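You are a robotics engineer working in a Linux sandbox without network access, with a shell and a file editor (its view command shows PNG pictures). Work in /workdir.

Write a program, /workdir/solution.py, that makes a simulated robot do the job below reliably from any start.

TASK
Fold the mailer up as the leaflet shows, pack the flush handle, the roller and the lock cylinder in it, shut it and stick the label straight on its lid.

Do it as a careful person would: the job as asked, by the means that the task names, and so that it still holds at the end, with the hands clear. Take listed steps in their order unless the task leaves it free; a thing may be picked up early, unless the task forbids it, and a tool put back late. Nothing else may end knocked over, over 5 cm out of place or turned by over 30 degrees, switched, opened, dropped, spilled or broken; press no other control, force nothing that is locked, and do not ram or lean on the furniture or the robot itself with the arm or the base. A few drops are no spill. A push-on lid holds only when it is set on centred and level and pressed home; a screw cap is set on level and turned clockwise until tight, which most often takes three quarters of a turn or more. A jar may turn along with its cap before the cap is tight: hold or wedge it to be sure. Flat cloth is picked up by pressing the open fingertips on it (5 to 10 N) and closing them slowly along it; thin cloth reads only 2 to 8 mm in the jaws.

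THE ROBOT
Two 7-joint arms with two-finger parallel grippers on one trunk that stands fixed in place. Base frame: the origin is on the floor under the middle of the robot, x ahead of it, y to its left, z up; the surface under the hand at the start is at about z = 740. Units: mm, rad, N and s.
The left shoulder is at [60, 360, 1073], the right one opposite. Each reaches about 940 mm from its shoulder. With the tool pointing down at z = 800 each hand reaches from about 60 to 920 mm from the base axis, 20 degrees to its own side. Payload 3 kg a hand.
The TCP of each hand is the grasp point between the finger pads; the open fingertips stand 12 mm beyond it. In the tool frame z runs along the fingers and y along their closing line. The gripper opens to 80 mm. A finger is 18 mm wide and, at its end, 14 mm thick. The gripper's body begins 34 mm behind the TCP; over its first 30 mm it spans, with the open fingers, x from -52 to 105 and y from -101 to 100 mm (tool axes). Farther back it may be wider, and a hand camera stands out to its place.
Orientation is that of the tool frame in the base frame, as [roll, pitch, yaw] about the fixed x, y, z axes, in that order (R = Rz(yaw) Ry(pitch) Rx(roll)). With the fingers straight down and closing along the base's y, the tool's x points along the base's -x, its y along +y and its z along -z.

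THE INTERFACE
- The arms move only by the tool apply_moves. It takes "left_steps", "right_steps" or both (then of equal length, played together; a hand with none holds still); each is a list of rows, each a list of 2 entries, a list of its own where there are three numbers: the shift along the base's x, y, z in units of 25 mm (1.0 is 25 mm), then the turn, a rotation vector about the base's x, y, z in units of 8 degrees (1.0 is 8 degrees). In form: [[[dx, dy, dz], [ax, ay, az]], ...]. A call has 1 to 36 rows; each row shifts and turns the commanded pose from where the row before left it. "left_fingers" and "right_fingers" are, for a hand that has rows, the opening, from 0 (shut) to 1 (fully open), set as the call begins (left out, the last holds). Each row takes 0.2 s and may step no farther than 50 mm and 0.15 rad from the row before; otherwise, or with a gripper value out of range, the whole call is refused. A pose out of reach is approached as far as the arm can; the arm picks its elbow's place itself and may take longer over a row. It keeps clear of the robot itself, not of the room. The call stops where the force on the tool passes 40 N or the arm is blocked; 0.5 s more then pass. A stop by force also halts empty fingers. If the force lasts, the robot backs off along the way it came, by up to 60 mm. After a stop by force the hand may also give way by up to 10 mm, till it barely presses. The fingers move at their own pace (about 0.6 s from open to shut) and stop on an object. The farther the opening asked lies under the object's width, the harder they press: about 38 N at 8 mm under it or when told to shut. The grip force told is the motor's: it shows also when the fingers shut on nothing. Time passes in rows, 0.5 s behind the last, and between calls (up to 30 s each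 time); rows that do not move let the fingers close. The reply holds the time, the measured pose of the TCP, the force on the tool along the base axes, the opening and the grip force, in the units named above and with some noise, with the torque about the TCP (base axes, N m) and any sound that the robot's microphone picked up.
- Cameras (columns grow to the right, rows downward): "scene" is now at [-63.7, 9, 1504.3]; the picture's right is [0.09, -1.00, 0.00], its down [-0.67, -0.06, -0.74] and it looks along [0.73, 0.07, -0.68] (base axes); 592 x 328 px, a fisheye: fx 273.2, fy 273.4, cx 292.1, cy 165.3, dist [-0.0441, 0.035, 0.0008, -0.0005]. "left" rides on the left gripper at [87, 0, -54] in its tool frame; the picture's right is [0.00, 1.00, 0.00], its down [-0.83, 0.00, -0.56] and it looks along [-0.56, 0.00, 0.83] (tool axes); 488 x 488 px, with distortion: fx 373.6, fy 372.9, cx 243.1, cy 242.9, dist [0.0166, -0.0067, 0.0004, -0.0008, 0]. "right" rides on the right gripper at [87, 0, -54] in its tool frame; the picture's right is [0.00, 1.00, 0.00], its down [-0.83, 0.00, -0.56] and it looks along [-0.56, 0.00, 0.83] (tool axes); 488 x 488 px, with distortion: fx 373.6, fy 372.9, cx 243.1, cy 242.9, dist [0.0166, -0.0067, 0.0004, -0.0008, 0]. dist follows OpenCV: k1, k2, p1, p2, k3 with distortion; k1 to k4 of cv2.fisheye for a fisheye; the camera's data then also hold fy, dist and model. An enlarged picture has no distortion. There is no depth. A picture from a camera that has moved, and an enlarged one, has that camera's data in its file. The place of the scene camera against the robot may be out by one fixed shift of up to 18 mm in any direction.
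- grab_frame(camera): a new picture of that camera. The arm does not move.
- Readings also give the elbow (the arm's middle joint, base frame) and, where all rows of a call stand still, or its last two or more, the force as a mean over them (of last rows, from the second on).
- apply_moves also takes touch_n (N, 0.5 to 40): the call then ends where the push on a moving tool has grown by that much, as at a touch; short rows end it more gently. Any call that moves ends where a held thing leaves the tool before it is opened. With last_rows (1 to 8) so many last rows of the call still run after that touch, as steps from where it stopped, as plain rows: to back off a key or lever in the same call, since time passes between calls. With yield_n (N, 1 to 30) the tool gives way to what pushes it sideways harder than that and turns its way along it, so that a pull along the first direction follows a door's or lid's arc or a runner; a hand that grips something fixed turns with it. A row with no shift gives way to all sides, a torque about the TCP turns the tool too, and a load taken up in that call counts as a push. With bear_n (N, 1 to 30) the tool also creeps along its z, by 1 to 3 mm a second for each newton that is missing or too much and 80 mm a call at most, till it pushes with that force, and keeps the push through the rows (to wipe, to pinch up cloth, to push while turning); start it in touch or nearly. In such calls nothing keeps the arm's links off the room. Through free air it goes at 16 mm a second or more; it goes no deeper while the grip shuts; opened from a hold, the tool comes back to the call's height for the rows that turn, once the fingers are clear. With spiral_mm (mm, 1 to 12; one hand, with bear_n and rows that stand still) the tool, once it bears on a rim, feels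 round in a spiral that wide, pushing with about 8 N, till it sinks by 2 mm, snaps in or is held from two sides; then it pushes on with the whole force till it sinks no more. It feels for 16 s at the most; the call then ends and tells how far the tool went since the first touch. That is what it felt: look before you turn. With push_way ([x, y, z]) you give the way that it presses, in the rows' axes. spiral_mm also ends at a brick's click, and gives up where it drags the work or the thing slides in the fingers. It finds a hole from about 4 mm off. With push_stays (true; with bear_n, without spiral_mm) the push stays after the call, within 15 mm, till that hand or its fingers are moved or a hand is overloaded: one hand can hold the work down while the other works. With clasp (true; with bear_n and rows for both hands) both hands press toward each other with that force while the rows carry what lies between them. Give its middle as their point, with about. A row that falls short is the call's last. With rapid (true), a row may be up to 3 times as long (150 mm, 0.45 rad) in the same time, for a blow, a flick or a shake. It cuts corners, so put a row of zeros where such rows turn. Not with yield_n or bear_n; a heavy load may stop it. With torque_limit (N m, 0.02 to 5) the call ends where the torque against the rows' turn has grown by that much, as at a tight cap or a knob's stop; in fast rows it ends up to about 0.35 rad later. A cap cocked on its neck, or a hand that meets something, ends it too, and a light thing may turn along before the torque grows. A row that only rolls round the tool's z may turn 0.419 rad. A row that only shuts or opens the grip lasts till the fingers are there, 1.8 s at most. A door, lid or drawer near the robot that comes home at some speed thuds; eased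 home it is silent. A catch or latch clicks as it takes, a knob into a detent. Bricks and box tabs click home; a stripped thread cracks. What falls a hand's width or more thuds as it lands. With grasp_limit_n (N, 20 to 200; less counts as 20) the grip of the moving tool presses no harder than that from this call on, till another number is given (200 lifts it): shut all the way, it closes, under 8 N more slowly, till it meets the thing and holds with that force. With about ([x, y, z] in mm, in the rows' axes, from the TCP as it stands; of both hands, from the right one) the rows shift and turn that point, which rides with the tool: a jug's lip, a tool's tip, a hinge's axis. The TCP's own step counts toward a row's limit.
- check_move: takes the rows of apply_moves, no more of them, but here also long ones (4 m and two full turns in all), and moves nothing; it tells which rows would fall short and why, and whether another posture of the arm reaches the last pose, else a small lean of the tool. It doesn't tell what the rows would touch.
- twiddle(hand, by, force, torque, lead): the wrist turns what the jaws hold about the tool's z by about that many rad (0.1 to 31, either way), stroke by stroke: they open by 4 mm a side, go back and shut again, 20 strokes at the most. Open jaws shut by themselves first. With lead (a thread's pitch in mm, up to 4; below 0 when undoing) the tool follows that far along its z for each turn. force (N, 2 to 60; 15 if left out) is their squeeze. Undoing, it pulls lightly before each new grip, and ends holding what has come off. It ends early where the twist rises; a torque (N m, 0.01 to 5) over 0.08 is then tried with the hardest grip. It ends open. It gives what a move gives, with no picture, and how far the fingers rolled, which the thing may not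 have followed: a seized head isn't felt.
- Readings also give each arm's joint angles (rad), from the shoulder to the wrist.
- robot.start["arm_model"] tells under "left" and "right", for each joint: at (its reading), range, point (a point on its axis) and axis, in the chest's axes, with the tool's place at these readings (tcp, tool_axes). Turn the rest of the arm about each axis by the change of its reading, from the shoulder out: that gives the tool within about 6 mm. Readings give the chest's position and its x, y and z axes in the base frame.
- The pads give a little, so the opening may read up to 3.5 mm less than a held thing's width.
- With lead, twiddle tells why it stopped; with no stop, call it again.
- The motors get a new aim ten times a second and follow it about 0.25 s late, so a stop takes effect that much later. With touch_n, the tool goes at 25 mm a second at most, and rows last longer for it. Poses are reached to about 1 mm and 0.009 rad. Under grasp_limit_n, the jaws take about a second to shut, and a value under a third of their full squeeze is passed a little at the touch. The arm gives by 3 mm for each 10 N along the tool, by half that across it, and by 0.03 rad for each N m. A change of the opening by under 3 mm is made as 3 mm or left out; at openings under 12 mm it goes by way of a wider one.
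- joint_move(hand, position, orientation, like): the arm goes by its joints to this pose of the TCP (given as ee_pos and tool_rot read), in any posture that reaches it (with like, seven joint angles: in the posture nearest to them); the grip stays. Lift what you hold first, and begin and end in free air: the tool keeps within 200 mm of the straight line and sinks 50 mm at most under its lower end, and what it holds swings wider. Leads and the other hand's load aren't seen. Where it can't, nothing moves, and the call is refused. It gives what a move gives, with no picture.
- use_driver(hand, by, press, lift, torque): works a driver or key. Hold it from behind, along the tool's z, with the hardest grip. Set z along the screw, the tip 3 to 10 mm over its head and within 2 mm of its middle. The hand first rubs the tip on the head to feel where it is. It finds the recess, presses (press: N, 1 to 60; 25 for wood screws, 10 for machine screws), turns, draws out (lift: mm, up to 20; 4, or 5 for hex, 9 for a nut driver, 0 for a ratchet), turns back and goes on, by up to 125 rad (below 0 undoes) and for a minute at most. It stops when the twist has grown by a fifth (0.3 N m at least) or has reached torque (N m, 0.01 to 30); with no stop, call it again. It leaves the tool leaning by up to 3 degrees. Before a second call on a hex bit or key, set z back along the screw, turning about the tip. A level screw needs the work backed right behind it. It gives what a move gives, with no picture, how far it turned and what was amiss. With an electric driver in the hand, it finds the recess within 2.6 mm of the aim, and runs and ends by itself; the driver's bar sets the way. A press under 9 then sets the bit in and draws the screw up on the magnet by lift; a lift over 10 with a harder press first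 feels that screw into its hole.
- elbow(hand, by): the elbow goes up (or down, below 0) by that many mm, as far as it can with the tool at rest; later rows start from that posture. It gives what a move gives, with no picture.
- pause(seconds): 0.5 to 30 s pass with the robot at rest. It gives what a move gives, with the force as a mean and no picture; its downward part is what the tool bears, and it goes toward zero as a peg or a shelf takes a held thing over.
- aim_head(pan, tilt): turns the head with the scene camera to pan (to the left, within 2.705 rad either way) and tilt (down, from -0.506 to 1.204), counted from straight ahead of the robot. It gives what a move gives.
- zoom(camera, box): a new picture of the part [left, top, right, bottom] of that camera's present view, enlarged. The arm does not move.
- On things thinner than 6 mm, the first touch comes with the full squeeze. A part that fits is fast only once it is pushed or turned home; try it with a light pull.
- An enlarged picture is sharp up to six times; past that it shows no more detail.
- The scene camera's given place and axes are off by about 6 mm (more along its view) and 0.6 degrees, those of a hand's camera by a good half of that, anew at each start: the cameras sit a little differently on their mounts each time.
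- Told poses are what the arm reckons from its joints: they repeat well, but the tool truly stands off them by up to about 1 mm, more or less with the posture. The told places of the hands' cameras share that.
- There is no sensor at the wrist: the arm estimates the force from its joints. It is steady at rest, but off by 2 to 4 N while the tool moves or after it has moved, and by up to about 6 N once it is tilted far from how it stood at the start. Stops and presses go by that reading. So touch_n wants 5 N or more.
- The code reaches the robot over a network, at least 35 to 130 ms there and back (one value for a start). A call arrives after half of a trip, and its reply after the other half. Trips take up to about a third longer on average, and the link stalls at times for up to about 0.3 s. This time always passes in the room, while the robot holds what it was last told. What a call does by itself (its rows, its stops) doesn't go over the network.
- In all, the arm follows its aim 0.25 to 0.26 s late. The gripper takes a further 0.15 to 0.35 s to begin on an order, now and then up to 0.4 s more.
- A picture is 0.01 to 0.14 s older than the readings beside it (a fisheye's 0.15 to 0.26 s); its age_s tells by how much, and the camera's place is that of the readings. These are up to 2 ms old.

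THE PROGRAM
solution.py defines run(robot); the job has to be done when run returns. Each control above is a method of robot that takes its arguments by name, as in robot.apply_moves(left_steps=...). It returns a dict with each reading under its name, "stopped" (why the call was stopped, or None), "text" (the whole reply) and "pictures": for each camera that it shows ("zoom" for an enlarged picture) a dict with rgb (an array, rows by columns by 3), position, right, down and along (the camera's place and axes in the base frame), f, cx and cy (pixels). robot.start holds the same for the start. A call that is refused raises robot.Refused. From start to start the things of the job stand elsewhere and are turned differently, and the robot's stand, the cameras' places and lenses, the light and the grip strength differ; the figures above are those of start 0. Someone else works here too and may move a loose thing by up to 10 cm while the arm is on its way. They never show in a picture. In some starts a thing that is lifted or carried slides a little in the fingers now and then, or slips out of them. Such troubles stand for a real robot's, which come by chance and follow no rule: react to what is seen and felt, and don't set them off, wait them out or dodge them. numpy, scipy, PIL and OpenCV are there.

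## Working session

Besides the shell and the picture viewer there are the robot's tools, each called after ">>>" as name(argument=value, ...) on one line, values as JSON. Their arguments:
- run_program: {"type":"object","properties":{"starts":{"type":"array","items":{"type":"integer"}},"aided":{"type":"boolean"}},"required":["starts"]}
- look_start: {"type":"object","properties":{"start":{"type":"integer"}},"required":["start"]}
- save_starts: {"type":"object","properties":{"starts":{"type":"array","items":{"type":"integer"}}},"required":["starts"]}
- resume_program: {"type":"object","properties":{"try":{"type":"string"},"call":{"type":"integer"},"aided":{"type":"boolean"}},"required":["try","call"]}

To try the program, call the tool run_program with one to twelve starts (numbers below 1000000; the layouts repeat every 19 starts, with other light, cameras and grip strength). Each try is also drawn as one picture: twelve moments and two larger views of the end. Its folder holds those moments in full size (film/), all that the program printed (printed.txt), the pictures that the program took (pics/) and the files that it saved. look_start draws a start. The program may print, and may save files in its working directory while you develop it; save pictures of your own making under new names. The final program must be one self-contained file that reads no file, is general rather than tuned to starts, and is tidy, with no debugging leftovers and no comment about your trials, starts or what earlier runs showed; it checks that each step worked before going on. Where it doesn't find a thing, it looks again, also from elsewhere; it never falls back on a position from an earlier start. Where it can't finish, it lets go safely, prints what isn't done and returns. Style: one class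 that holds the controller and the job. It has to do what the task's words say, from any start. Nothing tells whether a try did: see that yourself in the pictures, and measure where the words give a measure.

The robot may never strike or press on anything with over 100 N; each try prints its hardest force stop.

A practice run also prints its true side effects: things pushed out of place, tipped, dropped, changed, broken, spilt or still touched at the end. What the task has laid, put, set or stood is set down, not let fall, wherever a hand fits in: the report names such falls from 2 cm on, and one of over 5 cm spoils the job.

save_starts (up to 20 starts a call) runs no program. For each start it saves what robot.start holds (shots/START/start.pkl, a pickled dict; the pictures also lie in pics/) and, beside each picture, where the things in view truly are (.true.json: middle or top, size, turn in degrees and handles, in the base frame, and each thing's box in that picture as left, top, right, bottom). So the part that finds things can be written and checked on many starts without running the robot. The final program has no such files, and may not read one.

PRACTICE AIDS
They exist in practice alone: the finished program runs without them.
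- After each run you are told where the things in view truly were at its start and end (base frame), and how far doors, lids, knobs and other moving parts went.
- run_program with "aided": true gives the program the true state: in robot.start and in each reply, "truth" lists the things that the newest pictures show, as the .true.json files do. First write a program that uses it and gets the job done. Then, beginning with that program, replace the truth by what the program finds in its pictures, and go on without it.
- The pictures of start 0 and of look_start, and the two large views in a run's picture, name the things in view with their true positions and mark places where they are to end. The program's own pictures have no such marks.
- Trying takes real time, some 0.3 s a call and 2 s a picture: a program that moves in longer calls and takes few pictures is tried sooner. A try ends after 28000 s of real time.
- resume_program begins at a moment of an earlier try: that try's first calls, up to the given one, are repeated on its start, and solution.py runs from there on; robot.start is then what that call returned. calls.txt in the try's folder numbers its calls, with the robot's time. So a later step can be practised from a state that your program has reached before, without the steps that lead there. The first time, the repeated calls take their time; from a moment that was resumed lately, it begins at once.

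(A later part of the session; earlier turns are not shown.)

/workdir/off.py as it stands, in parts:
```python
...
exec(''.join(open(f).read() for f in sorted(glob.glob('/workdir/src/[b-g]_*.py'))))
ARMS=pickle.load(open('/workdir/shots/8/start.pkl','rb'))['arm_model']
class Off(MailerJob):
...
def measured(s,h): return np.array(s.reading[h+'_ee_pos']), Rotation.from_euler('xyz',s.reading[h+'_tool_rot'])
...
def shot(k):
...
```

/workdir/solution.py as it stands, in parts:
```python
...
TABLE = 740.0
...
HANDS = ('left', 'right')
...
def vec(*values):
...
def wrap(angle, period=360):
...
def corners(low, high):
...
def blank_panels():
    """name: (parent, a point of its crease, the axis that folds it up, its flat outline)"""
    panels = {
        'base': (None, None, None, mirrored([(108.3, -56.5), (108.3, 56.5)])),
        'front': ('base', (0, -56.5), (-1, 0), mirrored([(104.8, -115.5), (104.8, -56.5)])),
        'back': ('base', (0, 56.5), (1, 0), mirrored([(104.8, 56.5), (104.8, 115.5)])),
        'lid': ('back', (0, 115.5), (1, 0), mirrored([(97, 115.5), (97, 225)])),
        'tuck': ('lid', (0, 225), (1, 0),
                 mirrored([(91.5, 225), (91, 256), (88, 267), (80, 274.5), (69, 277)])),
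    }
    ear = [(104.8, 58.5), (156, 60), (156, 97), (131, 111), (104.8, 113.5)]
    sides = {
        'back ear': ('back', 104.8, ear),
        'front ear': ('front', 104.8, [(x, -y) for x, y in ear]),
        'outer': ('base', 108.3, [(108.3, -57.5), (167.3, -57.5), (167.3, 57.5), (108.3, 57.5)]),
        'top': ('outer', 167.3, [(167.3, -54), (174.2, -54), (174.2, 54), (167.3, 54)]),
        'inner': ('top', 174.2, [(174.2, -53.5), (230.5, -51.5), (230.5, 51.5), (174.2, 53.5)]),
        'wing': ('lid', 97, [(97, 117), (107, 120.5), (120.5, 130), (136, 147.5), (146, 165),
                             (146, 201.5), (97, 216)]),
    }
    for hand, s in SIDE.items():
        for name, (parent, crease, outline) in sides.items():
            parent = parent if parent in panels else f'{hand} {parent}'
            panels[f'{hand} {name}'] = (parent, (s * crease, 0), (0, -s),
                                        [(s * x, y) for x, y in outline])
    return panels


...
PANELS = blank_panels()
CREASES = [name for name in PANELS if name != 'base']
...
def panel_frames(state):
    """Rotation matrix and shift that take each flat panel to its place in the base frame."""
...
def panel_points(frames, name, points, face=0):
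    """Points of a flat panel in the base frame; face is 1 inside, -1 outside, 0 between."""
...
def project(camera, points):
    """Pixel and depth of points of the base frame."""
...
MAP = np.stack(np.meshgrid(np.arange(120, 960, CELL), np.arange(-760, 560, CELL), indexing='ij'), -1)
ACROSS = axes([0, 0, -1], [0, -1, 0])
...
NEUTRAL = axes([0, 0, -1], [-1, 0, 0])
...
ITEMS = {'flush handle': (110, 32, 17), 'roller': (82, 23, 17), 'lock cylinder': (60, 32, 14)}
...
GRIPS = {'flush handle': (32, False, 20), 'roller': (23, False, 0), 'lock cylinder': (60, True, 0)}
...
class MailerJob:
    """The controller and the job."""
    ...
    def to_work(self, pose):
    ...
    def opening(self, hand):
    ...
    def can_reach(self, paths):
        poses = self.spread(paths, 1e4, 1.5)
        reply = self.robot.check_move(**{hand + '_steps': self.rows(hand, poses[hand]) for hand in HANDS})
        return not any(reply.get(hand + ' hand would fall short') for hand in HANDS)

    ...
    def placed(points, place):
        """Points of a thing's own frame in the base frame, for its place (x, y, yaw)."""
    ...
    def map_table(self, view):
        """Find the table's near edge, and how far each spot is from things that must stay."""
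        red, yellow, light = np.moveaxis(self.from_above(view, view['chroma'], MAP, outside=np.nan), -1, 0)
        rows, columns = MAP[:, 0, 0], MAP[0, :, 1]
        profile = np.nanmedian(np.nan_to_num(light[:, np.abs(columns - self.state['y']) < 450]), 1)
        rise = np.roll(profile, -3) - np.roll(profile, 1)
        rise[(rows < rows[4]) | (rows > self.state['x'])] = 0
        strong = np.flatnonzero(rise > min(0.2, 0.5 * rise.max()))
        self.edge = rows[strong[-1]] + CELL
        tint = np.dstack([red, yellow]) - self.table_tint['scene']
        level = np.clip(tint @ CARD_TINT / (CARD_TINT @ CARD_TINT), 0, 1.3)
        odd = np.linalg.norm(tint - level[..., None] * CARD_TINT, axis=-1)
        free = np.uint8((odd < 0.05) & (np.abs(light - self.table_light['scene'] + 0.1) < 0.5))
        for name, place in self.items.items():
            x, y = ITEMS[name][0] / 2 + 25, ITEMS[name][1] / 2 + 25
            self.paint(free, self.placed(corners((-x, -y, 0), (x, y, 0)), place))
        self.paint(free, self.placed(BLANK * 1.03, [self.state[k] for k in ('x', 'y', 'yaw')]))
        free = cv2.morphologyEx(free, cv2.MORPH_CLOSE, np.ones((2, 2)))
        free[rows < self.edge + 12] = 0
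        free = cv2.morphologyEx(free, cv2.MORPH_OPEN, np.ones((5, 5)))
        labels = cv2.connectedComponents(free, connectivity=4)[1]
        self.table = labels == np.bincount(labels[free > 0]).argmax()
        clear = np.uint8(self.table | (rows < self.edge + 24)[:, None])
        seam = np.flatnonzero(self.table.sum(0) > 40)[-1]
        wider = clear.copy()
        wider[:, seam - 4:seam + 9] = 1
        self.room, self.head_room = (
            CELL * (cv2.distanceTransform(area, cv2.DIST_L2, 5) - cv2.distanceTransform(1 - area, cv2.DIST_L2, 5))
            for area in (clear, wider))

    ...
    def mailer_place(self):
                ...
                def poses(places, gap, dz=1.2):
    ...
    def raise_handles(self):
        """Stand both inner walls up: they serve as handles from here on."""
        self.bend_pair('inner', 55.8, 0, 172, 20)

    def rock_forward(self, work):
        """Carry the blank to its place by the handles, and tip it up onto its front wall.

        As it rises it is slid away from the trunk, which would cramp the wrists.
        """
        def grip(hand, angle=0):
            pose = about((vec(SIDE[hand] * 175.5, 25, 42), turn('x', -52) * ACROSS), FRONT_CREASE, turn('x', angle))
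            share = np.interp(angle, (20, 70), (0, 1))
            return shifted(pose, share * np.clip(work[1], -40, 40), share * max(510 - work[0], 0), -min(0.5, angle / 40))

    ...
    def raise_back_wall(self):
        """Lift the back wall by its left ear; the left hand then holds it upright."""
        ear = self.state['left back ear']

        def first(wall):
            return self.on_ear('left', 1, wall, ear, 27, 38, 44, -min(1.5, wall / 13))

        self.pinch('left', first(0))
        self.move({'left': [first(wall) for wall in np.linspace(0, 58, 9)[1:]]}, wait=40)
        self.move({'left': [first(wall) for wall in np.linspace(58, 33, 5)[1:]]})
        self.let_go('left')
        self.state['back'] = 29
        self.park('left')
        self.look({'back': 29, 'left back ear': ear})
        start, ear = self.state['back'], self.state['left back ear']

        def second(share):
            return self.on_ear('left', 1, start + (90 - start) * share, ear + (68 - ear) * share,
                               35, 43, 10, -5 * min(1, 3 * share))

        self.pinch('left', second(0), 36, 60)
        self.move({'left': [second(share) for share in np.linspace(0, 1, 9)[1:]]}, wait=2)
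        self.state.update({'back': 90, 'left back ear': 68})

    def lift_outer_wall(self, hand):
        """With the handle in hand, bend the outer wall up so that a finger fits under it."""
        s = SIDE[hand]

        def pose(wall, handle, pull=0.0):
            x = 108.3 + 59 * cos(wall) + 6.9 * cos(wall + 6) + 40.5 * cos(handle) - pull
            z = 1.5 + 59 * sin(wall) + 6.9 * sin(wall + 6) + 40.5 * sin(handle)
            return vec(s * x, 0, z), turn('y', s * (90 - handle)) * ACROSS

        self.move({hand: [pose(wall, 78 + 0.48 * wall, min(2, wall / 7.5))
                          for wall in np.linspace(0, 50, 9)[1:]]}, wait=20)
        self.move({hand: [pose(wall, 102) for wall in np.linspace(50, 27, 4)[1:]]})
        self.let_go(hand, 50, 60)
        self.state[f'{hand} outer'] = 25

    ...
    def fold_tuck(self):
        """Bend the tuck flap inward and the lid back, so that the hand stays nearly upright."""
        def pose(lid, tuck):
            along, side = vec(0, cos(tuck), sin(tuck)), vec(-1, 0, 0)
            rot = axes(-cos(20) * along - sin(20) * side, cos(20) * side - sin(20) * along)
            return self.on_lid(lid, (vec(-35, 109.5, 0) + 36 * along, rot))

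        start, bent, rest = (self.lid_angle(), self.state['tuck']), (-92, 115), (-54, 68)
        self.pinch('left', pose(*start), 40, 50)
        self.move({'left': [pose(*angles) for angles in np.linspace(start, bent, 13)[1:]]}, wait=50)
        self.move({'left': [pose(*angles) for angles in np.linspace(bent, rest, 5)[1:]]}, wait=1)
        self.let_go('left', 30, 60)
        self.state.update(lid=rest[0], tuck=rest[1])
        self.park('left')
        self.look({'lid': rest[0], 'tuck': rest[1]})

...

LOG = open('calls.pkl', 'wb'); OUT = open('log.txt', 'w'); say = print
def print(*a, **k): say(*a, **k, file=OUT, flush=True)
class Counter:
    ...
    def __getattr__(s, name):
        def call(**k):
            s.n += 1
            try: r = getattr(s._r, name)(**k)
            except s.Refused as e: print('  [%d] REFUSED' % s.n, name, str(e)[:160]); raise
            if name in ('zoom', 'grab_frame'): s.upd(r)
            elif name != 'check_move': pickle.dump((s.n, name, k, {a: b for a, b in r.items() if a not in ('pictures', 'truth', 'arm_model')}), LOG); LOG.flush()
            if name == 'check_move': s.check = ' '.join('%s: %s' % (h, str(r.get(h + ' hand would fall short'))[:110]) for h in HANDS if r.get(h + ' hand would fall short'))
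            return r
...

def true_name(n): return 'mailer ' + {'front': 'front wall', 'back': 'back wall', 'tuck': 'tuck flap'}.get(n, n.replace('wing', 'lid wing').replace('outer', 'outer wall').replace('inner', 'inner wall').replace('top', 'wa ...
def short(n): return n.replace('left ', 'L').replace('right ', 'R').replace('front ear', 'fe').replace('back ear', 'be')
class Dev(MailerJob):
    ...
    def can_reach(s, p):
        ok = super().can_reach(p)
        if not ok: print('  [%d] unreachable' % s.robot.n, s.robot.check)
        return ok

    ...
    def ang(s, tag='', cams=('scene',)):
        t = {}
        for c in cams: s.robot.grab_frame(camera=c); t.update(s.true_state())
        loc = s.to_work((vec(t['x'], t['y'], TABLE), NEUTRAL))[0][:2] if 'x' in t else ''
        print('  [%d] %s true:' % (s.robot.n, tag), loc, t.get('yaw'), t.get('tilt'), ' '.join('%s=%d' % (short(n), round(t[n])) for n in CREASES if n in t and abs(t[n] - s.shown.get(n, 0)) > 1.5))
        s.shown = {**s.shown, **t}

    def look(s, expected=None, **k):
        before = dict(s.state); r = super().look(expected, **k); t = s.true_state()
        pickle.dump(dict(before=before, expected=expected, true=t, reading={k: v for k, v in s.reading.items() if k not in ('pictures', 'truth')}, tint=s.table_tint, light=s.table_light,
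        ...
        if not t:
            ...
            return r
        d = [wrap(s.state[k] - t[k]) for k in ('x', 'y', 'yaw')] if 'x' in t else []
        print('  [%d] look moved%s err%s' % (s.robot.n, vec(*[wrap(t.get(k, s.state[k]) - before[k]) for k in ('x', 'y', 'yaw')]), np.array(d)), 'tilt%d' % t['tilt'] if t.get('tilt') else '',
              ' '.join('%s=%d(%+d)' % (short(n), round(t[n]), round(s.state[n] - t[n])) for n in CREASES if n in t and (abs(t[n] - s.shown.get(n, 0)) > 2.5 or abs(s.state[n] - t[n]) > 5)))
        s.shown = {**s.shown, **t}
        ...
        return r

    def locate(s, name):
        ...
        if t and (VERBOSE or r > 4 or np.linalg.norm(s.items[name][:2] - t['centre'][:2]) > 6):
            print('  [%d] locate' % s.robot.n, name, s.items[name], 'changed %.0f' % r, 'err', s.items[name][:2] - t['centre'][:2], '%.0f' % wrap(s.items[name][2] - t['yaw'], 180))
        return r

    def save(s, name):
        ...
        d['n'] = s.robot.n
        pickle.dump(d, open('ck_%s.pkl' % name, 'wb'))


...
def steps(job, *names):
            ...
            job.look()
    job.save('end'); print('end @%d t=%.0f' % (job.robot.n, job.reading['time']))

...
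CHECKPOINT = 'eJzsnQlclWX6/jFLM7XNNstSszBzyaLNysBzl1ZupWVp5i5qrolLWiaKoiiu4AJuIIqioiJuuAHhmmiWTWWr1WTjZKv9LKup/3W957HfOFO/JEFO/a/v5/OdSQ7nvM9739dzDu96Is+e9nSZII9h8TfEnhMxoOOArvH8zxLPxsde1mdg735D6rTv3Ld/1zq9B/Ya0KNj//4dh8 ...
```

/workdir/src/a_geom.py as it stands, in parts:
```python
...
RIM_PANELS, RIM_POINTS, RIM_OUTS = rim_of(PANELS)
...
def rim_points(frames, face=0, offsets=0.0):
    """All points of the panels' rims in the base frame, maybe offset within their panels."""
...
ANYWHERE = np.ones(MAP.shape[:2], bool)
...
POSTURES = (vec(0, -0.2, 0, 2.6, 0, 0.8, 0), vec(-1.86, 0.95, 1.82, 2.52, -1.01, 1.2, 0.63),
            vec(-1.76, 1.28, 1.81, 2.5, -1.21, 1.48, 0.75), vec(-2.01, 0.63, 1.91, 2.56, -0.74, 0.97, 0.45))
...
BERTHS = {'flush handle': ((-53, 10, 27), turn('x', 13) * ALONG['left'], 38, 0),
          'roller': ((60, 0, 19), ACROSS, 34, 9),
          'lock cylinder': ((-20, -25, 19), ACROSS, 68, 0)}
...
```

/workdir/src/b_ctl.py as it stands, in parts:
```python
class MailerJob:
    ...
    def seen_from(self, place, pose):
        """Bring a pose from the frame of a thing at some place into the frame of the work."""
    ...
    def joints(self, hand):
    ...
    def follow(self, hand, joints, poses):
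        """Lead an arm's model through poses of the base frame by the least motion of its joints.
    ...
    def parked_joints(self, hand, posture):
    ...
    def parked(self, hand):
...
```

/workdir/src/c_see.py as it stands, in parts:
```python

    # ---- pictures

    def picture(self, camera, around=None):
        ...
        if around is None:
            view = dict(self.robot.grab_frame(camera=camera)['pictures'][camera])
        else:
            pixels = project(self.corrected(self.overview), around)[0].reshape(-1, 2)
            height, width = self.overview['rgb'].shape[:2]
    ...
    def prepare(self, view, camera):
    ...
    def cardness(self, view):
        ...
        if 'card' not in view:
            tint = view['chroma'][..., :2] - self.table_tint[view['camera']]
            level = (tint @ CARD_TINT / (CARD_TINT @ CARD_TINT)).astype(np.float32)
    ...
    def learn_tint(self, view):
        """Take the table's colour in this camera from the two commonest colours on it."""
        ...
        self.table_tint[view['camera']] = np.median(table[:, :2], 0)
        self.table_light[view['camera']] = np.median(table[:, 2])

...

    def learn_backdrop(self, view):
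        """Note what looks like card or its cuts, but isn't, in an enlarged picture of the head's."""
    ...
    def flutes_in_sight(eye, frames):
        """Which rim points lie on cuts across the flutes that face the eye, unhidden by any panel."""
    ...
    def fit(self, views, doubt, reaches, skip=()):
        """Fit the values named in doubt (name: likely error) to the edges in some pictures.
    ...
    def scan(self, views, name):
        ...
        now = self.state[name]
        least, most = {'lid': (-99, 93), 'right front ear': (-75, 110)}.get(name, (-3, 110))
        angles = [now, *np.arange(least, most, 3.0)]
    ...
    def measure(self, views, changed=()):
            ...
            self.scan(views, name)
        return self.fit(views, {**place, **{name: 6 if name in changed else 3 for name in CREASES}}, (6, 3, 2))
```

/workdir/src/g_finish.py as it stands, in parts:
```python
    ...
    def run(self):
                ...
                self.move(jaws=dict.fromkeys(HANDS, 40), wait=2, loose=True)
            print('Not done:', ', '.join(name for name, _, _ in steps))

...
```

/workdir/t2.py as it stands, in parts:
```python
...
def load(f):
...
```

```bash
cd /workdir && df -h . | tail -1; nproc; python3 - <<'E'
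def sub(f,a,b,n=1):
    s=open(f).read(); assert s.count(a)>=1,(f,a); open(f,'w').write(s.replace(a,b,n))
sub('src/c_see.py',"""        return self.fit(views, {**place, **{name: 6 if name in changed else 3 for name in CREASES}}, (6, 3, 2))""",
"""        creases = {name: 6 if name in changed else 3 for name in CREASES if name not in self.locked}
        return self.fit(views, {**place, **creases}, (6, 3, 2))""")
E
cat > src/z_dev.py <<'E'


import pickle, base64, zlib, time, traceback
np.set_printoptions(precision=1, suppress=True, linewidth=200)


LOG = open('calls.pkl', 'wb'); SEEN = open('seen.pkl', 'wb'); OUT = open('log.txt', 'w'); say = print
def print(*a, **k):
    say(*a, **k, file=OUT, flush=True)
    if a and str(a[0]).startswith(('Trouble', 'Not done')): say(' '.join(map(str, a))[:110])


class Counter:
    def __init__(s, robot, n): s._r = robot; s.n = n; s.truth = {}; s.start = robot.start; s.Refused = robot.Refused; s.upd(robot.start)
    def upd(s, r):
        s.fresh = {t['name']: t for t in r.get('truth') or []}; s.truth.update(s.fresh)
    def __getattr__(s, name):
        def call(**k):
            s.n += 1
            try: r = getattr(s._r, name)(**k)
            except s.Refused as e: print('  [%d] REFUSED' % s.n, name, str(e)[:160]); raise
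            if name in ('zoom', 'grab_frame'): s.upd(r)
            elif name != 'check_move': pickle.dump((s.n, name, k, {a: b for a, b in r.items() if a not in ('pictures', 'truth', 'arm_model')}, where()), LOG); LOG.flush()
            if name == 'check_move': s.check = ' '.join('%s: %s' % (h, str(r.get(h + ' hand would fall short'))[:110]) for h in HANDS if r.get(h + ' hand would fall short'))
            return r
        return call


def where(frames=None):
    names = [f for f in (frames or traceback.extract_stack()) if f.name not in ('move', 'run', 'call', 'take', 'where', 'script', 'attempt', '<module>', '<lambda>', 'st', 'act') and f.filename == where.__code__.co_filename]
    return ' < '.join('%s:%d' % (f.name, f.lineno) for f in names[::-1][:4])
def true_name(n): return 'mailer ' + {'front': 'front wall', 'back': 'back wall', 'tuck': 'tuck flap'}.get(n, n.replace('wing', 'lid wing').replace('outer', 'outer wall').replace('inner', 'inner wall').replace('top', 'wall top'))
def short(n): return n.replace('left ', 'L').replace('right ', 'R').replace('front ear', 'fe').replace('back ear', 'be')


class Dev(MailerJob):
    KEEP = ('state', 'aim', 'table_tint', 'table_light', 'items', 'overview', 'label', 'edge', 'table', 'room', 'head_room', 'origin', 'heading', 'work', 'shown', 'backdrop', 'locked', 'fetched', 'taken', 'swing')
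    shown = {}

    def force(s, h): return s.heading.inv().apply(s.reading[h + '_force'])

    def st(s, tag, end='\n'):
        print('  [%d] %s' % (s.robot.n, tag), ' | '.join('%s p%s e%s F%s o%.1f q%s' % (h[0], s.to_work(s.measured(h))[0].round(), s.heading.inv().apply(s.measured(h)[0] - s.aim[h][0]), s.force(h).round(), s.opening(h), s.joints(h)) for h in HANDS if not s.parked(h)), end=end)

    def take(s, r):
        super().take(r)
        if r['stopped']: s.st('STOP ' + r['stopped'][:90] + ' @ ' + where() + '\n       ')
        for l in r['text'].splitlines():
            if 'short' in l or 'reach' in l: print('  [%d] !' % s.robot.n, l[:200], where())
        if 'heard' in r['text']: print('  [%d]' % s.robot.n, [l for l in r['text'].splitlines() if 'heard' in l][0][:60], where())

    def move(s, paths=None, *a, **k):
        ok = super().move(paths, *a, **k)
        lag = max(np.linalg.norm(s.measured(h)[0] - s.aim[h][0]) for h in HANDS)
        if lag > 14 or VERBOSE: s.st('lag ' + where())
        for h in HANDS:
            if paths and h in paths:
                e = s.follow(h, s.joints(h), [s.measured(h)])[1]
                if e < 0.45: print('  [%d] ease %s %.2f' % (s.robot.n, h, e), s.joints(h), where())
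        return ok

    def park_in(s, h, posture):
        super().park_in(h, posture)
        print('  [%d] posture %s %d off %.2f' % (s.robot.n, h, [p is posture for p in POSTURES].index(True), np.abs(s.joints(h) - s.parked_joints(h, posture)).max()))

    def can_reach(s, p):
        ok = super().can_reach(p)
        if not ok: print('  [%d] unreachable' % s.robot.n, s.robot.check)
        return ok

    def true_state(s, T=None):
        T = T or s.robot.fresh; out = {n: T[true_name(n)]['now'] for n in CREASES if true_name(n) in T}
        if 'mailer' in T: out.update(x=T['mailer']['centre'][0], y=T['mailer']['centre'][1], yaw=T['mailer']['yaw'], tilt=T['mailer']['tilt'])
        return out

    def picture(s, camera, around=None):
        s.view = super().picture(camera, around); s.view['n'] = s.robot.n
        pickle.dump(dict(view={k: v for k, v in s.view.items() if k not in ('rgb', 'chroma', 'hidden')}, state=dict(s.state), truth=s.robot.fresh, where=where(), items=dict(s.items), locked=set(s.locked), label=s.label,
                         reading={k: v for k, v in s.reading.items() if k not in ('pictures', 'truth', 'arm_model')}, tint=s.table_tint, light=s.table_light), SEEN); SEEN.flush()
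        return s.view

    def ang(s, tag='', cams=('scene',)):
        t = {}
        for c in cams: s.robot.grab_frame(camera=c); t.update(s.true_state())
        loc = s.to_work((vec(t['x'], t['y'], TABLE), NEUTRAL))[0][:2] if 'x' in t else ''
        print('  [%d] %s true:' % (s.robot.n, tag), loc, t.get('yaw'), t.get('tilt'), ' '.join('%s=%d' % (short(n), round(t[n])) for n in CREASES if n in t and abs(t[n] - s.shown.get(n, 0)) > 1.5))
        s.shown = {**s.shown, **t}

    def measure(s, views, changed=()):
        s.share = super().measure(views, changed); return s.share

    def look(s, changed=(), more=()):
        before = dict(s.state); T = dict(s.robot.fresh) if more else {}
        try: super().look(changed, more)
        finally:
            t = s.true_state({**T, **s.robot.fresh})
            if not t:
                print('  [%d] look %.2f' % (s.robot.n, s.share), s.mailer_place(), ' '.join('%s=%d' % (short(n), round(s.state[n])) for n in CREASES if abs(s.state[n] - s.shown.get(n, 0)) > 2.5)); s.shown = dict(s.state)
            else:
                d = [wrap(s.state[k] - t[k]) for k in ('x', 'y', 'yaw')] if 'x' in t else []
                print('  [%d] look %.2f moved%s err%s' % (s.robot.n, s.share, vec(*[wrap(t.get(k, s.state[k]) - before[k]) for k in ('x', 'y', 'yaw')]), np.array(d)), 'tilt%d' % t['tilt'] if t.get('tilt') else '',
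                      ' '.join('%s=%d(%+d)' % (short(n), round(t[n]), round(s.state[n] - t[n])) for n in CREASES if n in t and (n in changed or abs(t[n] - s.shown.get(n, 0)) > 3.5 or abs(s.state[n] - t[n]) > 6)))
                s.shown = {**s.shown, **t}

    def unmoved(s):
        r = super().unmoved()
        if not r: print('  [%d] NOT unmoved' % s.robot.n, s.mailer_place(), [s.true_state().get(k) for k in ('x', 'y', 'yaw')], where())
        return r

    def locate(s, name):
        r = super().locate(name); t = s.robot.truth.get(name)
        if t and (VERBOSE or r > 4 or np.linalg.norm(s.items[name][:2] - t['centre'][:2]) > 7):
            print('  [%d] locate' % s.robot.n, name, s.items[name], 'changed %.0f' % r, 'err', s.items[name][:2] - t['centre'][:2], '%.0f' % wrap(s.items[name][2] - t['yaw'], 180))
        return r

    def in_tray(s, name):
        r = super().in_tray(name); t = s.robot.fresh.get(name)
        print('  [%d] in_tray' % s.robot.n, name, r, s.seen_from(s.items[name], (vec(0, 0, 0), ACROSS))[0][:2] if r else '', t and (s.to_work((vec(*t['centre']), ACROSS))[0], t['tilt'], round(wrap(t['yaw'] - s.state['yaw'], 180))))
        return r

    def find_label(s, view, height, allowed=ANYWHERE):
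        r = super().find_label(view, height, allowed); t = s.robot.fresh.get('label')
        print('  [%d] label' % s.robot.n, height, r, t and (t['centre'], t['yaw'], t['tilt'], 'rel %.0f' % wrap(t['yaw'] - s.true_state().get('yaw', 0))), 'mine %.1f' % wrap(r[2] - s.state['yaw']) if r is not None else '')
        return r

    def plan_places(s):
        way, work = super().plan_places(); print('  edge', s.edge, 'start', way[0], 'stage', way[-1], 'work', work, len(way)); return way, work

    def set_aside(s, name, spot): print('  [%d] aside' % s.robot.n, name, s.items[name], spot); super().set_aside(name, spot)

    def save(s, name):
        d = {k: getattr(s, k) for k in s.KEEP if hasattr(s, k)}
        if d.get('overview'): d['overview'] = {**{k: v for k, v in d['overview'].items() if k not in ('chroma', 'card', 'hidden', 'dark')}, 'rgb': np.zeros(d['overview']['rgb'].shape, np.uint8)}
        d.update(n=s.robot.n, arms=s.arms, chest=s.chest, step=name)
        pickle.dump(d, open('ck_%s.pkl' % name, 'wb'))

    def attempt(s, name, action, goals):
        i = [n for n, _, _ in MailerJob.steps(s)].index(name)
        s.save('%02d' % i); print('%02d %s @%d t=%.0f cpu=%.0f' % (i, name, s.robot.n, s.reading['time'], time.process_time()))
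        def act():
            try: action()
            except Trouble as e:
                print('  [%d] raised at' % s.robot.n, where(traceback.extract_tb(e.__traceback__))); raise
        return super().attempt(name, act, goals)

    def steps(s): return super().steps()[int(getattr(s, 'step', 0)):LAST + 1]


def run(robot):
    d = pickle.loads(zlib.decompress(base64.b64decode(CHECKPOINT))) if CHECKPOINT else {'n': 0}
    c = Counter(robot, d.pop('n'))
    if 'arms' in d: c.start = {**c.start, 'arm_model': d['arms']}
    job = Dev(c); job.__dict__.update(d)
    script(job)
    job.save('%02d' % (LAST + 1)); print('end @%d t=%.0f' % (job.robot.n, job.reading['time']))


def trace(j, cams=('scene',)):
    mv = j.move
    def move(*a, **k):
        ok = mv(*a, **k); j.st('m', ''); j.ang('', cams); return ok
    j.move = move


LAST = 99
def script(j): j.run()
E
echo > exp.py
cat > build.py <<'E'
import sys,glob,base64,zlib,pickle
# build.py [run ckname] | build.py final
core=''.join(open(f).read() for f in sorted(glob.glob('/workdir/src/[a-g]_*.py')))
if sys.argv[1:]==['final']: s=core
else:
    ck=''
    if len(sys.argv)>2:
        f=glob.glob('/workdir/runs/%s/ck_%s.pkl'%(sys.argv[1],sys.argv[2]))[0]
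        ck=base64.b64encode(zlib.compress(open(f,'rb').read())).decode(); print(f,'call',pickle.load(open(f,'rb'))['n'])
    s=core+open('/workdir/src/z_dev.py').read()+'\nVERBOSE = False\n'+open('/workdir/exp.py').read()+'\nCHECKPOINT = %r\n'%ck
compile(s,'solution.py','exec'); open('/workdir/solution.py','w').write(s)
E
cat > mock.py <<'E'
# kinematic mock: python3 mock.py LAYOUT  (log in /tmp/mock/N/log.txt)
import os,pickle,json,sys
K=int(sys.argv[1]); os.makedirs('/tmp/mock/%d'%K,exist_ok=True); os.chdir('/tmp/mock/%d'%K)
exec(compile(open('/workdir/solution.py').read(),'solution.py','exec'))
cv2.setNumThreads(1)
def frames():
    f=sys._getframe()
    while f: yield f; f=f.f_back
def job(): return next(v for f in frames() for v in f.f_locals.values() if isinstance(v,MailerJob))
class Mock:
    class Refused(Exception): pass
    def __init__(s):
        s.start=pickle.load(open('/workdir/shots/%d/start.pkl'%K,'rb')); s.r={k:v for k,v in s.start.items() if k not in('pictures','truth')}; s.r.update(stopped=None,text='')
        T={}
        for c in ('left','right','scene'): T.update({t['name']:t for t in json.load(open(f'/workdir/shots/{K}/pics/000_{c}.true.json'))['things']})
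        P=lambda n: vec(*T[n]['centre'][:2],T[n]['yaw'])
        s.things={n:P(n) if n in T else vec(500,200,0) for n in ITEMS}; s.label=P('label') if 'label' in T else vec(609,-498,-80); s.m=P('mailer'); s.stuck=False
        s.edge=EDGES[K]; s.seam=SEAMS[K]; s.cam=dict(s.start['pictures']['scene'])
    def pose(s,h): return np.array(s.r[h+'_ee_pos']),Rotation.from_euler('xyz',s.r[h+'_tool_rot'])
    def apply_moves(s,**k):
        j=job(); names=[f.f_code.co_name for f in frames()]; s.r['text']='heard: click' if 'bear_n' in k else ''
        for h in HANDS:
            p,R=s.pose(h); poses=[]
            assert len(k.get(h+'_steps',[]))<=36
            for d,a in k.get(h+'_steps',[]):
                assert np.linalg.norm(d)<=2.001 and np.linalg.norm(a)*8<=8.6,(d,a)
                if np.any(d) or np.any(a): p=p+25*np.array(d); R=Rotation.from_rotvec(8*np.array(a),degrees=True)*R; poses.append((p,R))
            if poses:
                q,e=j.follow(h,vec(*s.r[h+'_joint angles']),poses); s.r[h+'_joint angles']=q
                if e<0.5: print('   EASE %s %.2f'%(h,e),q,where())
            s.r[h+'_ee_pos']=p; s.r[h+'_tool_rot']=R.as_euler('xyz')
            if h+'_fingers' in k:
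                assert 0<=k[h+'_fingers']<=1
                s.r[h+'_opening']=max(80*k[h+'_fingers'],GRIPS[next(f for f in frames() if f.f_code.co_name=='pick').f_locals['name']][0] if 'pick' in names else 2.5)
        s.r['time']+=0.2*len(k.get('left_steps') or k.get('right_steps'))+0.6
        if 'lay_label' in names: s.stuck=True
        for f in frames():
            if f.f_code.co_name=='set_aside' and 'set_down' in names: s.things[f.f_locals['name']]=f.f_locals['spot']
            if f.f_code.co_name=='pack' and 'set_down' in names:
                n=f.f_locals['name']; s.things[n]=vec(*j.placed(vec(*BERTHS[n][0])+(20*(n=='flush handle'),0,0),j.mailer_place())[:2],j.state['yaw']+90*(n=='roller'))
        return dict(s.r)
    def aim_head(s,pan,tilt):
        R=Rotation.from_euler('yz',[tilt,pan]); s.cam.update(along=R.apply([1,0,0]),right=R.apply([0,-1,0]),down=R.apply([0,0,-1])); return dict(s.r)
    def joint_move(s,hand,position,orientation,like):
        s.r.update({hand+'_ee_pos':position,hand+'_tool_rot':orientation,hand+'_joint angles':like}); s.r['time']+=3; return dict(s.r)
    def check_move(s,**k): return {'text':''}
    def render(s,c):
        j=job(); c={**c,'axes':np.stack([c['right'],c['down'],c['along']],1)}; im=np.full(c['rgb'].shape,60,np.uint8)
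        def poly(P,col):
            p,d=project(c,P)
            if d.min()>5: cv2.fillConvexPoly(im,cv2.convexHull(np.round(np.clip(p,-1e4,1e4)*16).astype(np.int32)),col,cv2.LINE_AA,4)
        for x in range(s.edge,s.edge+480,40):
            for y in range(s.seam-1200,s.seam,40): poly(corners((x,y,740),(x+41,y+41,740)),(160,147,125))
        st=dict(j.state) if j.backdrop else {**j.state,**dict(zip(('x','y','yaw'),s.m))}
        F=panel_frames(st)
        for n in PANELS: poly(np.concatenate([panel_points(F,n,PANELS[n][3],f) for f in (1,-1)]),(176,143,106))
        if c.get('camera')=='scene' or 'dist' not in c:
            rows=j.flutes_in_sight(vec(*c['position']),F); a,b=(project(c,rim_points(F,0,RIM_OUTS[:,::-1]*(1,-1)*k))[0][rows] for k in (-2.5,2.5))
            for u,v in zip(a,b): cv2.line(im,tuple(np.round(u*16).astype(int).tolist()),tuple(np.round(v*16).astype(int).tolist()),(88,71,53),2,cv2.LINE_AA,4)
        if st['lid']<60:
          for n,col in zip(ITEMS,((30,30,30),(225,110,45),(200,160,50))):
            x,y,z=ITEMS[n]; poly(j.placed(corners((-x/2,-y/2,0),(x/2,y/2,z)),s.things[n]),col)
        L,z=(vec(st['x'],st['y']-12,st['yaw']),61) if s.stuck else (s.label,75)
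        poly(j.placed(corners((-60,-21,0),(60,97,74)),s.label),(50,52,58)); poly(j.placed(corners((-38,-45,z),(38,45,z)),L),(235,230,230)); poly(j.placed(corners((-38,31,z),(38,45,z)),L),(60,60,150))
        c['rgb']=im; return c
    def grab_frame(s,camera):
        c=dict(s.start['pictures'][camera]) if camera!='scene' else dict(s.cam)
        if camera!='scene':
            p,R=s.pose(camera); c.update(position=p+R.apply([87,0,-54]),right=R.apply([0,1,0]),down=R.apply([-.829,0,-.559]),along=R.apply([-.559,0,.829]))
        return {'pictures':{camera:s.render(c)}}
    def zoom(s,camera,box):
        c=dict(s.cam); c.pop('dist'); c.pop('model'); c.pop('fy')
        b=(np.array(box).reshape(2,2)-(c['cx'],c['cy']))/c['f']; t=np.tan(np.linalg.norm(b,axis=1))/np.linalg.norm(b,axis=1); b=b*t[:,None]
        f=592/(b[1]-b[0]).max(); m=b.mean(0); c.update(f=f,cx=296-f*m[0],cy=296-f*m[1],rgb=np.zeros((592,592,3),np.uint8))
        return {'pictures':{'zoom':s.render(c)}}
EDGES,SEAMS=json.load(open('/workdir/edges.json'))
run(Mock())
E
python3 build.py && cat > t.py <<'E'
from off import *
E_,S_=[],[]
for k in range(19):
    o,T=shot(k); st=o.reading
    o.state.update(x=T['mailer']['centre'][0],y=T['mailer']['centre'][1],yaw=T['mailer']['yaw'])
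    v=o.prepare(dict(st['pictures']['scene']),'scene'); o.learn_tint(v)
    o.items={n:vec(*T[n]['centre'][:2],T[n]['yaw']) for n in ITEMS if n in T}
    try:
        o.map_table(v); seam=MAP[0,np.flatnonzero(o.table.sum(0)>40)[-1],1]
    except Exception as e: print(e)
    E_.append(int(o.edge)); S_.append(int(seam)); print(k,o.edge,seam,o.mailer_place(),list(o.items),'label' in T)
json.dump([E_,S_],open('edges.json','w'))
E
python3 t.py
```

```text
/dev/vda        252G  2.4G   79G   3% /
2
0 220.0 396.0 [ 426.  -71. -112.] ['flush handle', 'roller', 'lock cylinder'] True
1 228.0 368.0 [396. -66. -52.] ['flush handle', 'roller', 'lock cylinder'] True
2 356.0 320.0 [ 442. -182.  -80.] ['flush handle', 'roller', 'lock cylinder'] True
3 280.0 380.0 [476. -72. 133.] ['flush handle', 'roller', 'lock cylinder'] True
4 216.0 296.0 [ 330. -131.  -94.] ['flush handle', 'roller', 'lock cylinder'] True
5 228.0 416.0 [ 345.  -52. -109.] ['flush handle', 'roller', 'lock cylinder'] True
6 280.0 280.0 [ 402. -124.  -78.] ['flush handle', 'roller', 'lock cylinder'] True
7 364.0 444.0 [569. 109. 162.] ['flush handle', 'roller', 'lock cylinder'] True
8 268.0 288.0 [ 393. -132. -101.] ['flush handle', 'roller', 'lock cylinder'] True
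9 220.0 228.0 [ 395. -151.  -77.] ['flush handle', 'roller', 'lock cylinder'] True
10 312.0 280.0 [ 531. -124.  -86.] ['flush handle', 'roller', 'lock cylinder'] True
11 216.0 288.0 [307. -61. -88.] ['flush handle', 'roller', 'lock cylinder'] True
12 236.0 380.0 [455.  38. 170.] ['flush handle', 'roller', 'lock cylinder'] True
13 288.0 396.0 [ 434.   32. -126.] ['flush handle', 'roller', 'lock cylinder'] True
14 240.0 296.0 [ 374. -122.  -94.] ['flush handle', 'roller', 'lock cylinder'] True
15 392.0 408.0 [ 536. -101. -111.] ['flush handle', 'roller', 'lock cylinder'] True
16 228.0 292.0 [ 335. -154. -103.] ['flush handle', 'roller', 'lock cylinder'] True
17 236.0 352.0 [ 392. -113.  -82.] ['flush handle', 'roller', 'lock cylinder'] True
18 336.0 360.0 [516. -83. -71.] ['flush handle', 'roller', 'lock cylinder'] True
```

```bash
cd /workdir && export OMP_NUM_THREADS=1 OPENBLAS_NUM_THREADS=1 && time python3 mock.py 8; cat /tmp/mock/8/log.txt | cut -c1-200
```

```text
00 finding the blank @0 t=0 cpu=0
  [16] look 0.94 [ 392.8 -132.  -101. ] 
01 making room @16 t=25 cpu=2
  [17] label 75.0 [ 608.7 -495.7  280.1] None mine 21.1
  edge 272.0 start [ 392.8 -132.  -101. ] stage [464. -50. -90.] work [464. -40. -90.] 7
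  [21] aside flush handle [628.7 127.   62.1] [632. 215.   0.]
  [34] aside lock cylinder [543.   57.2 104. ] [372. 260.   0.]
  [36] posture left 0 off 0.00
   EASE left 0.39 [ 0.4  0.2 -0.1  2.9  0.1  0.1  1.8] carry:1227 < set_aside:1247 < set_aside:2021 < clear_way:1180
  [45] ease left 0.39 [ 0.4  0.2 -0.1  2.9  0.1  0.1  1.8] carry:1227 < set_aside:1247 < set_aside:2021 < clear_way:1180
   EASE left 0.43 [ 0.3  0.3  0.   2.9  0.2 -0.   1.8] set_down:1233 < set_aside:1248 < set_aside:2021 < clear_way:1180
   EASE left 0.37 [ 0.5 -0.1 -0.2  3.  -0.1  0.3  1.9] let_go:535 < set_aside:1250 < set_aside:2021 < clear_way:1180
  [49] aside roller [359.8 133.9  61.2] [312. 140.  90.]
  [51] posture left 1 off 0.00
  [66] look 0.94 [ 392.6 -132.  -101. ] 
  [67] posture right 1 off 0.00
  [78] look 0.98 [463.4 -50.3 -90. ] 
  [79] look 0.98 [462.8 -50.7 -90. ] 
02 creasing the right inner wall @79 t=109 cpu=7
  [93] look 0.97 [462.3 -51.  -90. ] Rtop=6 Rinner=88
03 creasing the left inner wall @93 t=144 cpu=8
  [108] look 0.97 [461.7 -51.3 -89.9] Ltop=6 Linner=88
04 creasing the front wall @108 t=181 cpu=9
  [109] posture left 2 off 0.00
  [110] posture right 2 off 0.00
  [123] look 0.97 [463.4 -40.4 -90. ] front=47
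05 folding the right back ear @123 t=220 cpu=9
  [137] look 0.97 [463.  -40.7 -90. ] Rbe=88
06 folding the left back ear @137 t=254 cpu=10
  [152] look 0.97 [462.7 -41.1 -89.9] Lbe=88
07 raising the front wall @152 t=288 cpu=11
  [165] look 0.95 [461.7 -41.4 -89.9] front=75
08 folding the right front ear @165 t=331 cpu=11
  [166] posture left 2 off 0.00
  [171] posture right 3 off 0.00
  [182] look 0.93 [460.8 -41.7 -89.9] front=84 Linner=72
  [183] posture right 3 off 0.00
   EASE right -1.94 [-1.9  0.   2.3  2.8 -0.3  0.3  2.3] travel:518 < approach:1017 < pinch:1318 < overbend:1329
  [184] ease right -1.83 [-1.9  0.   2.3  2.8 -0.3  0.3  2.3] travel:518 < approach:1017 < pinch:1318 < overbend:1329
   EASE right -0.30 [-2.3 -0.3  2.9  2.8  0.6  0.   1.6] pinch:1319 < overbend:1329 < fold_front_ear:1478 < stand_front_wall:1490
  [185] ease right -0.29 [-2.3 -0.3  2.9  2.8  0.6  0.   1.6] pinch:1319 < overbend:1329 < fold_front_ear:1478 < stand_front_wall:1490
   EASE right -2.15 [-2.6 -0.3  3.1  2.6 -0.3  0.1  0. ] overbend:1330 < fold_front_ear:1478 < stand_front_wall:1490
  [189] ease right -2.15 [-2.6 -0.3  3.1  2.6 -0.3  0.1  0. ] overbend:1330 < fold_front_ear:1478 < stand_front_wall:1490
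   EASE right -2.01 [-2.5 -0.3  3.   2.6  0.   0.1  0.7] overbend:1332 < fold_front_ear:1478 < stand_front_wall:1490
  [190] ease right -1.03 [-2.5 -0.3  3.   2.6  0.   0.1  0.7] overbend:1332 < fold_front_ear:1478 < stand_front_wall:1490
   EASE right -0.79 [-2.4 -0.1  2.9  2.7 -0.1  0.3  0.8] let_go:535 < overbend:1333 < fold_front_ear:1478 < stand_front_wall:1490
  [192] ease right -0.15 [-2.4 -0.1  2.9  2.7 -0.1  0.3  0.8] let_go:535 < overbend:1333 < fold_front_ear:1478 < stand_front_wall:1490
   EASE right -0.15 [-2.7  0.3  2.5  2.6 -0.2  0.8 -0. ] park:526 < review:1838
  [196] look 0.95 [459.8 -41.9 -89.9] Rfe=81
09 folding the left front ear @196 t=421 cpu=13
  [197] posture right 1 off 0.00
  [202] posture left 3 off 0.00
   EASE left -1.51 [-1.7 -0.1  2.3  2.7  0.   0.3  2.2] travel:518 < approach:1017 < pinch:1318 < overbend:1329
  [203] ease left -1.42 [-1.7 -0.1  2.3  2.7  0.   0.3  2.2] travel:518 < approach:1017 < pinch:1318 < overbend:1329
   EASE left -0.31 [-2.  -0.4  2.8  2.6  0.6  0.1  1.9] pinch:1319 < overbend:1329 < fold_front_ear:1478 < fold_left_ear:1495
   EASE left -2.32 [-2.4 -0.4  3.1  2.4 -0.2  0.2  0.1] overbend:1330 < fold_front_ear:1478 < fold_left_ear:1495
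  [208] ease left -2.32 [-2.4 -0.4  3.1  2.4 -0.2  0.2  0.1] overbend:1330 < fold_front_ear:1478 < fold_left_ear:1495
   EASE left -2.14 [-2.3 -0.4  3.   2.5  0.1  0.2  0.8] overbend:1332 < fold_front_ear:1478 < fold_left_ear:1495
  [209] ease left -0.87 [-2.3 -0.4  3.   2.5  0.1  0.2  0.8] overbend:1332 < fold_front_ear:1478 < fold_left_ear:1495
   EASE left -0.68 [-2.2 -0.2  2.9  2.5 -0.   0.4  0.9] let_go:535 < overbend:1333 < fold_front_ear:1478 < fold_left_ear:1495
  [211] ease left -0.17 [-2.2 -0.2  2.9  2.5 -0.   0.4  0.9] let_go:535 < overbend:1333 < fold_front_ear:1478 < fold_left_ear:1495
   EASE left -0.17 [-2.6  0.3  2.5  2.6 -0.3  0.8  0.1] park:526 < review:1838
  [215] look 0.97 [458.7 -42.3 -89.9] Lfe=81 Rinner=71
10 rolling up the right side @215 t=465 cpu=13
  [216] posture right 1 off 0.00
  [221] posture left 0 off 0.00
  [231] look 0.93 [457.7 -42.7 -89.9] back=26
  [250] heard: click roll_side:1564 < fold_right_side:1585
  [251] heard: click roll_side:1564 < fold_right_side:1585
  [257] look 0.85 [456.8 -43.1 -89.9] front=90 back=90 Lbe=81 Rfe=90 Router=90 Rtop=90 Rinner=90
11 rolling up the left side @257 t=552 cpu=14
  [262] posture left 2 off 0.00
  [280] heard: click roll_side:1564 < fold_left_side:1594
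  [281] heard: click roll_side:1564 < fold_left_side:1594
  [288] look 0.91 [456.1 -43.4 -89.9] Lbe=90 Lfe=90 Louter=90 Ltop=90 Linner=90
12 folding the tuck @288 t=610 cpu=15
  [307] look 0.96 [455.5 -43.8 -89.9] lid=-55 tuck=69
13 folding the left wing @307 t=653 cpu=16
  [312] posture left 0 off 0.00
  [321] look 0.97 [454.8 -44.1 -89.9] Lwing=88
14 folding the right wing @321 t=691 cpu=16
  [326] posture right 0 off 0.00
  [335] look 0.92 [454.  -44.5 -89.9] Rwing=88
15 packing the flush handle @335 t=728 cpu=17
  [336] posture left 1 off 0.00
  [353] in_tray flush handle True [-32.4   9.4] None
  [355] look 0.96 [453.2 -44.9 -89.9] 
16 packing the roller @355 t=761 cpu=17
  [356] posture left 1 off 0.00
  [373] in_tray roller True [59.  -0.5] None
  [375] look 0.96 [452.5 -45.2 -89.9] 
17 packing the lock cylinder @375 t=793 cpu=18
  [376] posture left 3 off 0.00
   EASE left -1.22 [-2.2  0.2  2.3  2.9 -0.4  0.4  2.2] travel:518 < pick:1210 < pack:1671
  [377] ease left -0.68 [-2.2  0.2  2.3  2.9 -0.4  0.4  2.2] travel:518 < pick:1210 < pack:1671
   EASE left 0.23 [-2.1 -0.1  2.6  2.9  0.5  0.1  1.5] pick:1213 < pack:1671
  [379] ease left 0.32 [-2.1 -0.1  2.6  2.9  0.5  0.1  1.5] pick:1213 < pack:1671
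   EASE left 0.12 [-2.3 -0.3  2.8  2.8  0.9  0.1  1.2] pick:1217 < pack:1671
  [381] ease left 0.11 [-2.3 -0.3  2.8  2.8  0.9  0.1  1.2] pick:1217 < pack:1671
   EASE left -1.22 [-2.5 -0.3  3.   2.8  1.   0.1  1.1] pick:1218 < pack:1671
  [382] ease left -1.22 [-2.5 -0.3  3.   2.8  1.   0.1  1.1] pick:1218 < pack:1671
   EASE left -0.13 [-2.2 -0.2  2.7  2.9  0.7  0.1  1.3] carry:1227 < pick:1222 < pack:1671
  [384] ease left 0.35 [-2.2 -0.2  2.7  2.9  0.7  0.1  1.3] carry:1227 < pick:1222 < pack:1671
   EASE left -0.73 [-2.4 -0.3  2.9  2.7  0.3  0.2  0.3] carry:1227 < pack:1673
  [385] ease left -0.73 [-2.4 -0.3  2.9  2.7  0.3  0.2  0.3] carry:1227 < pack:1673
   EASE left -0.67 [-2.1 -0.4  2.9  2.3  0.2  0.5  0.7] carry:1227 < pack:1676
  [387] ease left -0.67 [-2.1 -0.4  2.9  2.3  0.2  0.5  0.7] carry:1227 < pack:1676
   EASE left -1.05 [-2.2 -0.5  3.   2.2  0.2  0.4  0.7] set_down:1233 < pack:1677
  [388] ease left -1.05 [-2.2 -0.5  3.   2.2  0.2  0.4  0.7] set_down:1233 < pack:1677
   EASE left -1.05 [-2.2 -0.5  3.   2.2  0.2  0.4  0.7] pack:1678
  [389] ease left -1.05 [-2.2 -0.5  3.   2.2  0.2  0.4  0.7] pack:1678
   EASE left -0.95 [-2.1 -0.3  2.9  2.3  0.1  0.6  0.8] pack:1680
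  [391] ease left -0.45 [-2.1 -0.3  2.9  2.3  0.1  0.6  0.8] pack:1680
   EASE left -0.30 [-2.5  0.3  2.4  2.6 -0.3  0.8  0.1] park:526 < suit:512 < travel:517 < view_from:961
  [393] posture left 0 off 0.00
  [395] in_tray lock cylinder True [-19.7 -25. ] None
  [397] look 0.94 [451.7 -45.6 -89.8] 
18 raising the lid @397 t=833 cpu=20
  [414] look 0.92 [451.3 -45.9 -90. ] lid=-15 tuck=61
19 shutting the lid @414 t=873 cpu=21
  [415] posture right 1 off 0.00
  [429] look 0.88 [451.  -46.2 -90. ] lid=84 tuck=90
20 sticking the label on @429 t=916 cpu=22
  [430] label 60.5 None None 
  [431] label 75.0 [ 608.2 -495.4  280.2] None mine 10.2
  [432] posture right 3 off 0.00
  [438] look 1.00 [450.5 -46.6 -90. ] 
  [440] posture right 3 off 0.00
   EASE right -1.37 [-2.4 -0.2  3.   2.8 -0.  -0.6  2.1] travel:518 < lay_label:1773 < put_label_on:1796
  [441] ease right -1.32 [-2.4 -0.2  3.   2.8 -0.  -0.6  2.1] travel:518 < lay_label:1773 < put_label_on:1796
   EASE right -1.43 [-2.3 -0.3  3.   2.8  0.  -0.7  2.1] lay_label:1774 < put_label_on:1796
  [442] ease right -1.43 [-2.3 -0.3  3.   2.8  0.  -0.7  2.1] lay_label:1774 < put_label_on:1796
   EASE right -1.69 [-2.3 -0.4  3.   2.8  0.  -0.8  2.1] lay_label:1777 < put_label_on:1796
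  [443] ease right -1.69 [-2.3 -0.4  3.   2.8  0.  -0.8  2.1] lay_label:1777 < put_label_on:1796
   EASE right -2.15 [-2.3 -0.4  3.   2.8  0.  -0.8  2.1] lay_label:1777 < put_label_on:1796
  [444] ease right -2.15 [-2.3 -0.4  3.   2.8  0.  -0.8  2.1] lay_label:1777 < put_label_on:1796
   EASE right -2.55 [-2.3 -0.5  3.1  2.8  0.  -0.9  2.1] lay_label:1777 < put_label_on:1796
  [445] ease right -2.55 [-2.3 -0.5  3.1  2.8  0.  -0.9  2.1] lay_label:1777 < put_label_on:1796
   EASE right -2.85 [-2.3 -0.5  3.1  2.8  0.  -0.9  2.1] lay_label:1777 < put_label_on:1796
  [446] ease right -2.85 [-2.3 -0.5  3.1  2.8  0.  -0.9  2.1] lay_label:1777 < put_label_on:1796
   EASE right -2.66 [-2.3 -0.5  3.1  2.8  0.  -0.9  2.1] lay_label:1778 < put_label_on:1796
  [447] ease right -2.66 [-2.3 -0.5  3.1  2.8  0.  -0.9  2.1] lay_label:1778 < put_label_on:1796
   EASE right -2.86 [-2.3 -0.5  3.1  2.8  0.1 -0.9  2.1] lay_label:1779 < put_label_on:1796
  [448] ease right -2.86 [-2.3 -0.5  3.1  2.8  0.1 -0.9  2.1] lay_label:1779 < put_label_on:1796
   EASE right -3.20 [-2.3 -0.5  3.1  2.8  0.1 -1.   2.1] lay_label:1780 < put_label_on:1796
  [449] ease right -3.20 [-2.3 -0.5  3.1  2.8  0.1 -1.   2.1] lay_label:1780 < put_label_on:1796
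   EASE right -3.13 [-2.2 -0.3  3.1  3.   0.2 -0.9  2.1] lay_label:1781 < put_label_on:1796
  [450] ease right -2.98 [-2.2 -0.3  3.1  3.   0.2 -0.9  2.1] lay_label:1781 < put_label_on:1796
   EASE right -2.43 [-2.   0.8  1.9  2.5 -0.9  1.1  0.4] park:526 < label_on_lid:1787 < put_label_on:1797
  [452] label 60.5 [450.1 -59.  270.1] None mine 0.1
  [453] look 0.99 [450.1 -46.9 -90. ] 
21 pressing the label down @453 t=960 cpu=23
  [454] label 60.5 [449.7 -59.1 270.1] None mine 0.1
  [460] look 1.00 [449.7 -47.3 -90. ] 
end @460 t=978
real	0m23.857s
user	0m23.485s
sys	0m0.328s
```

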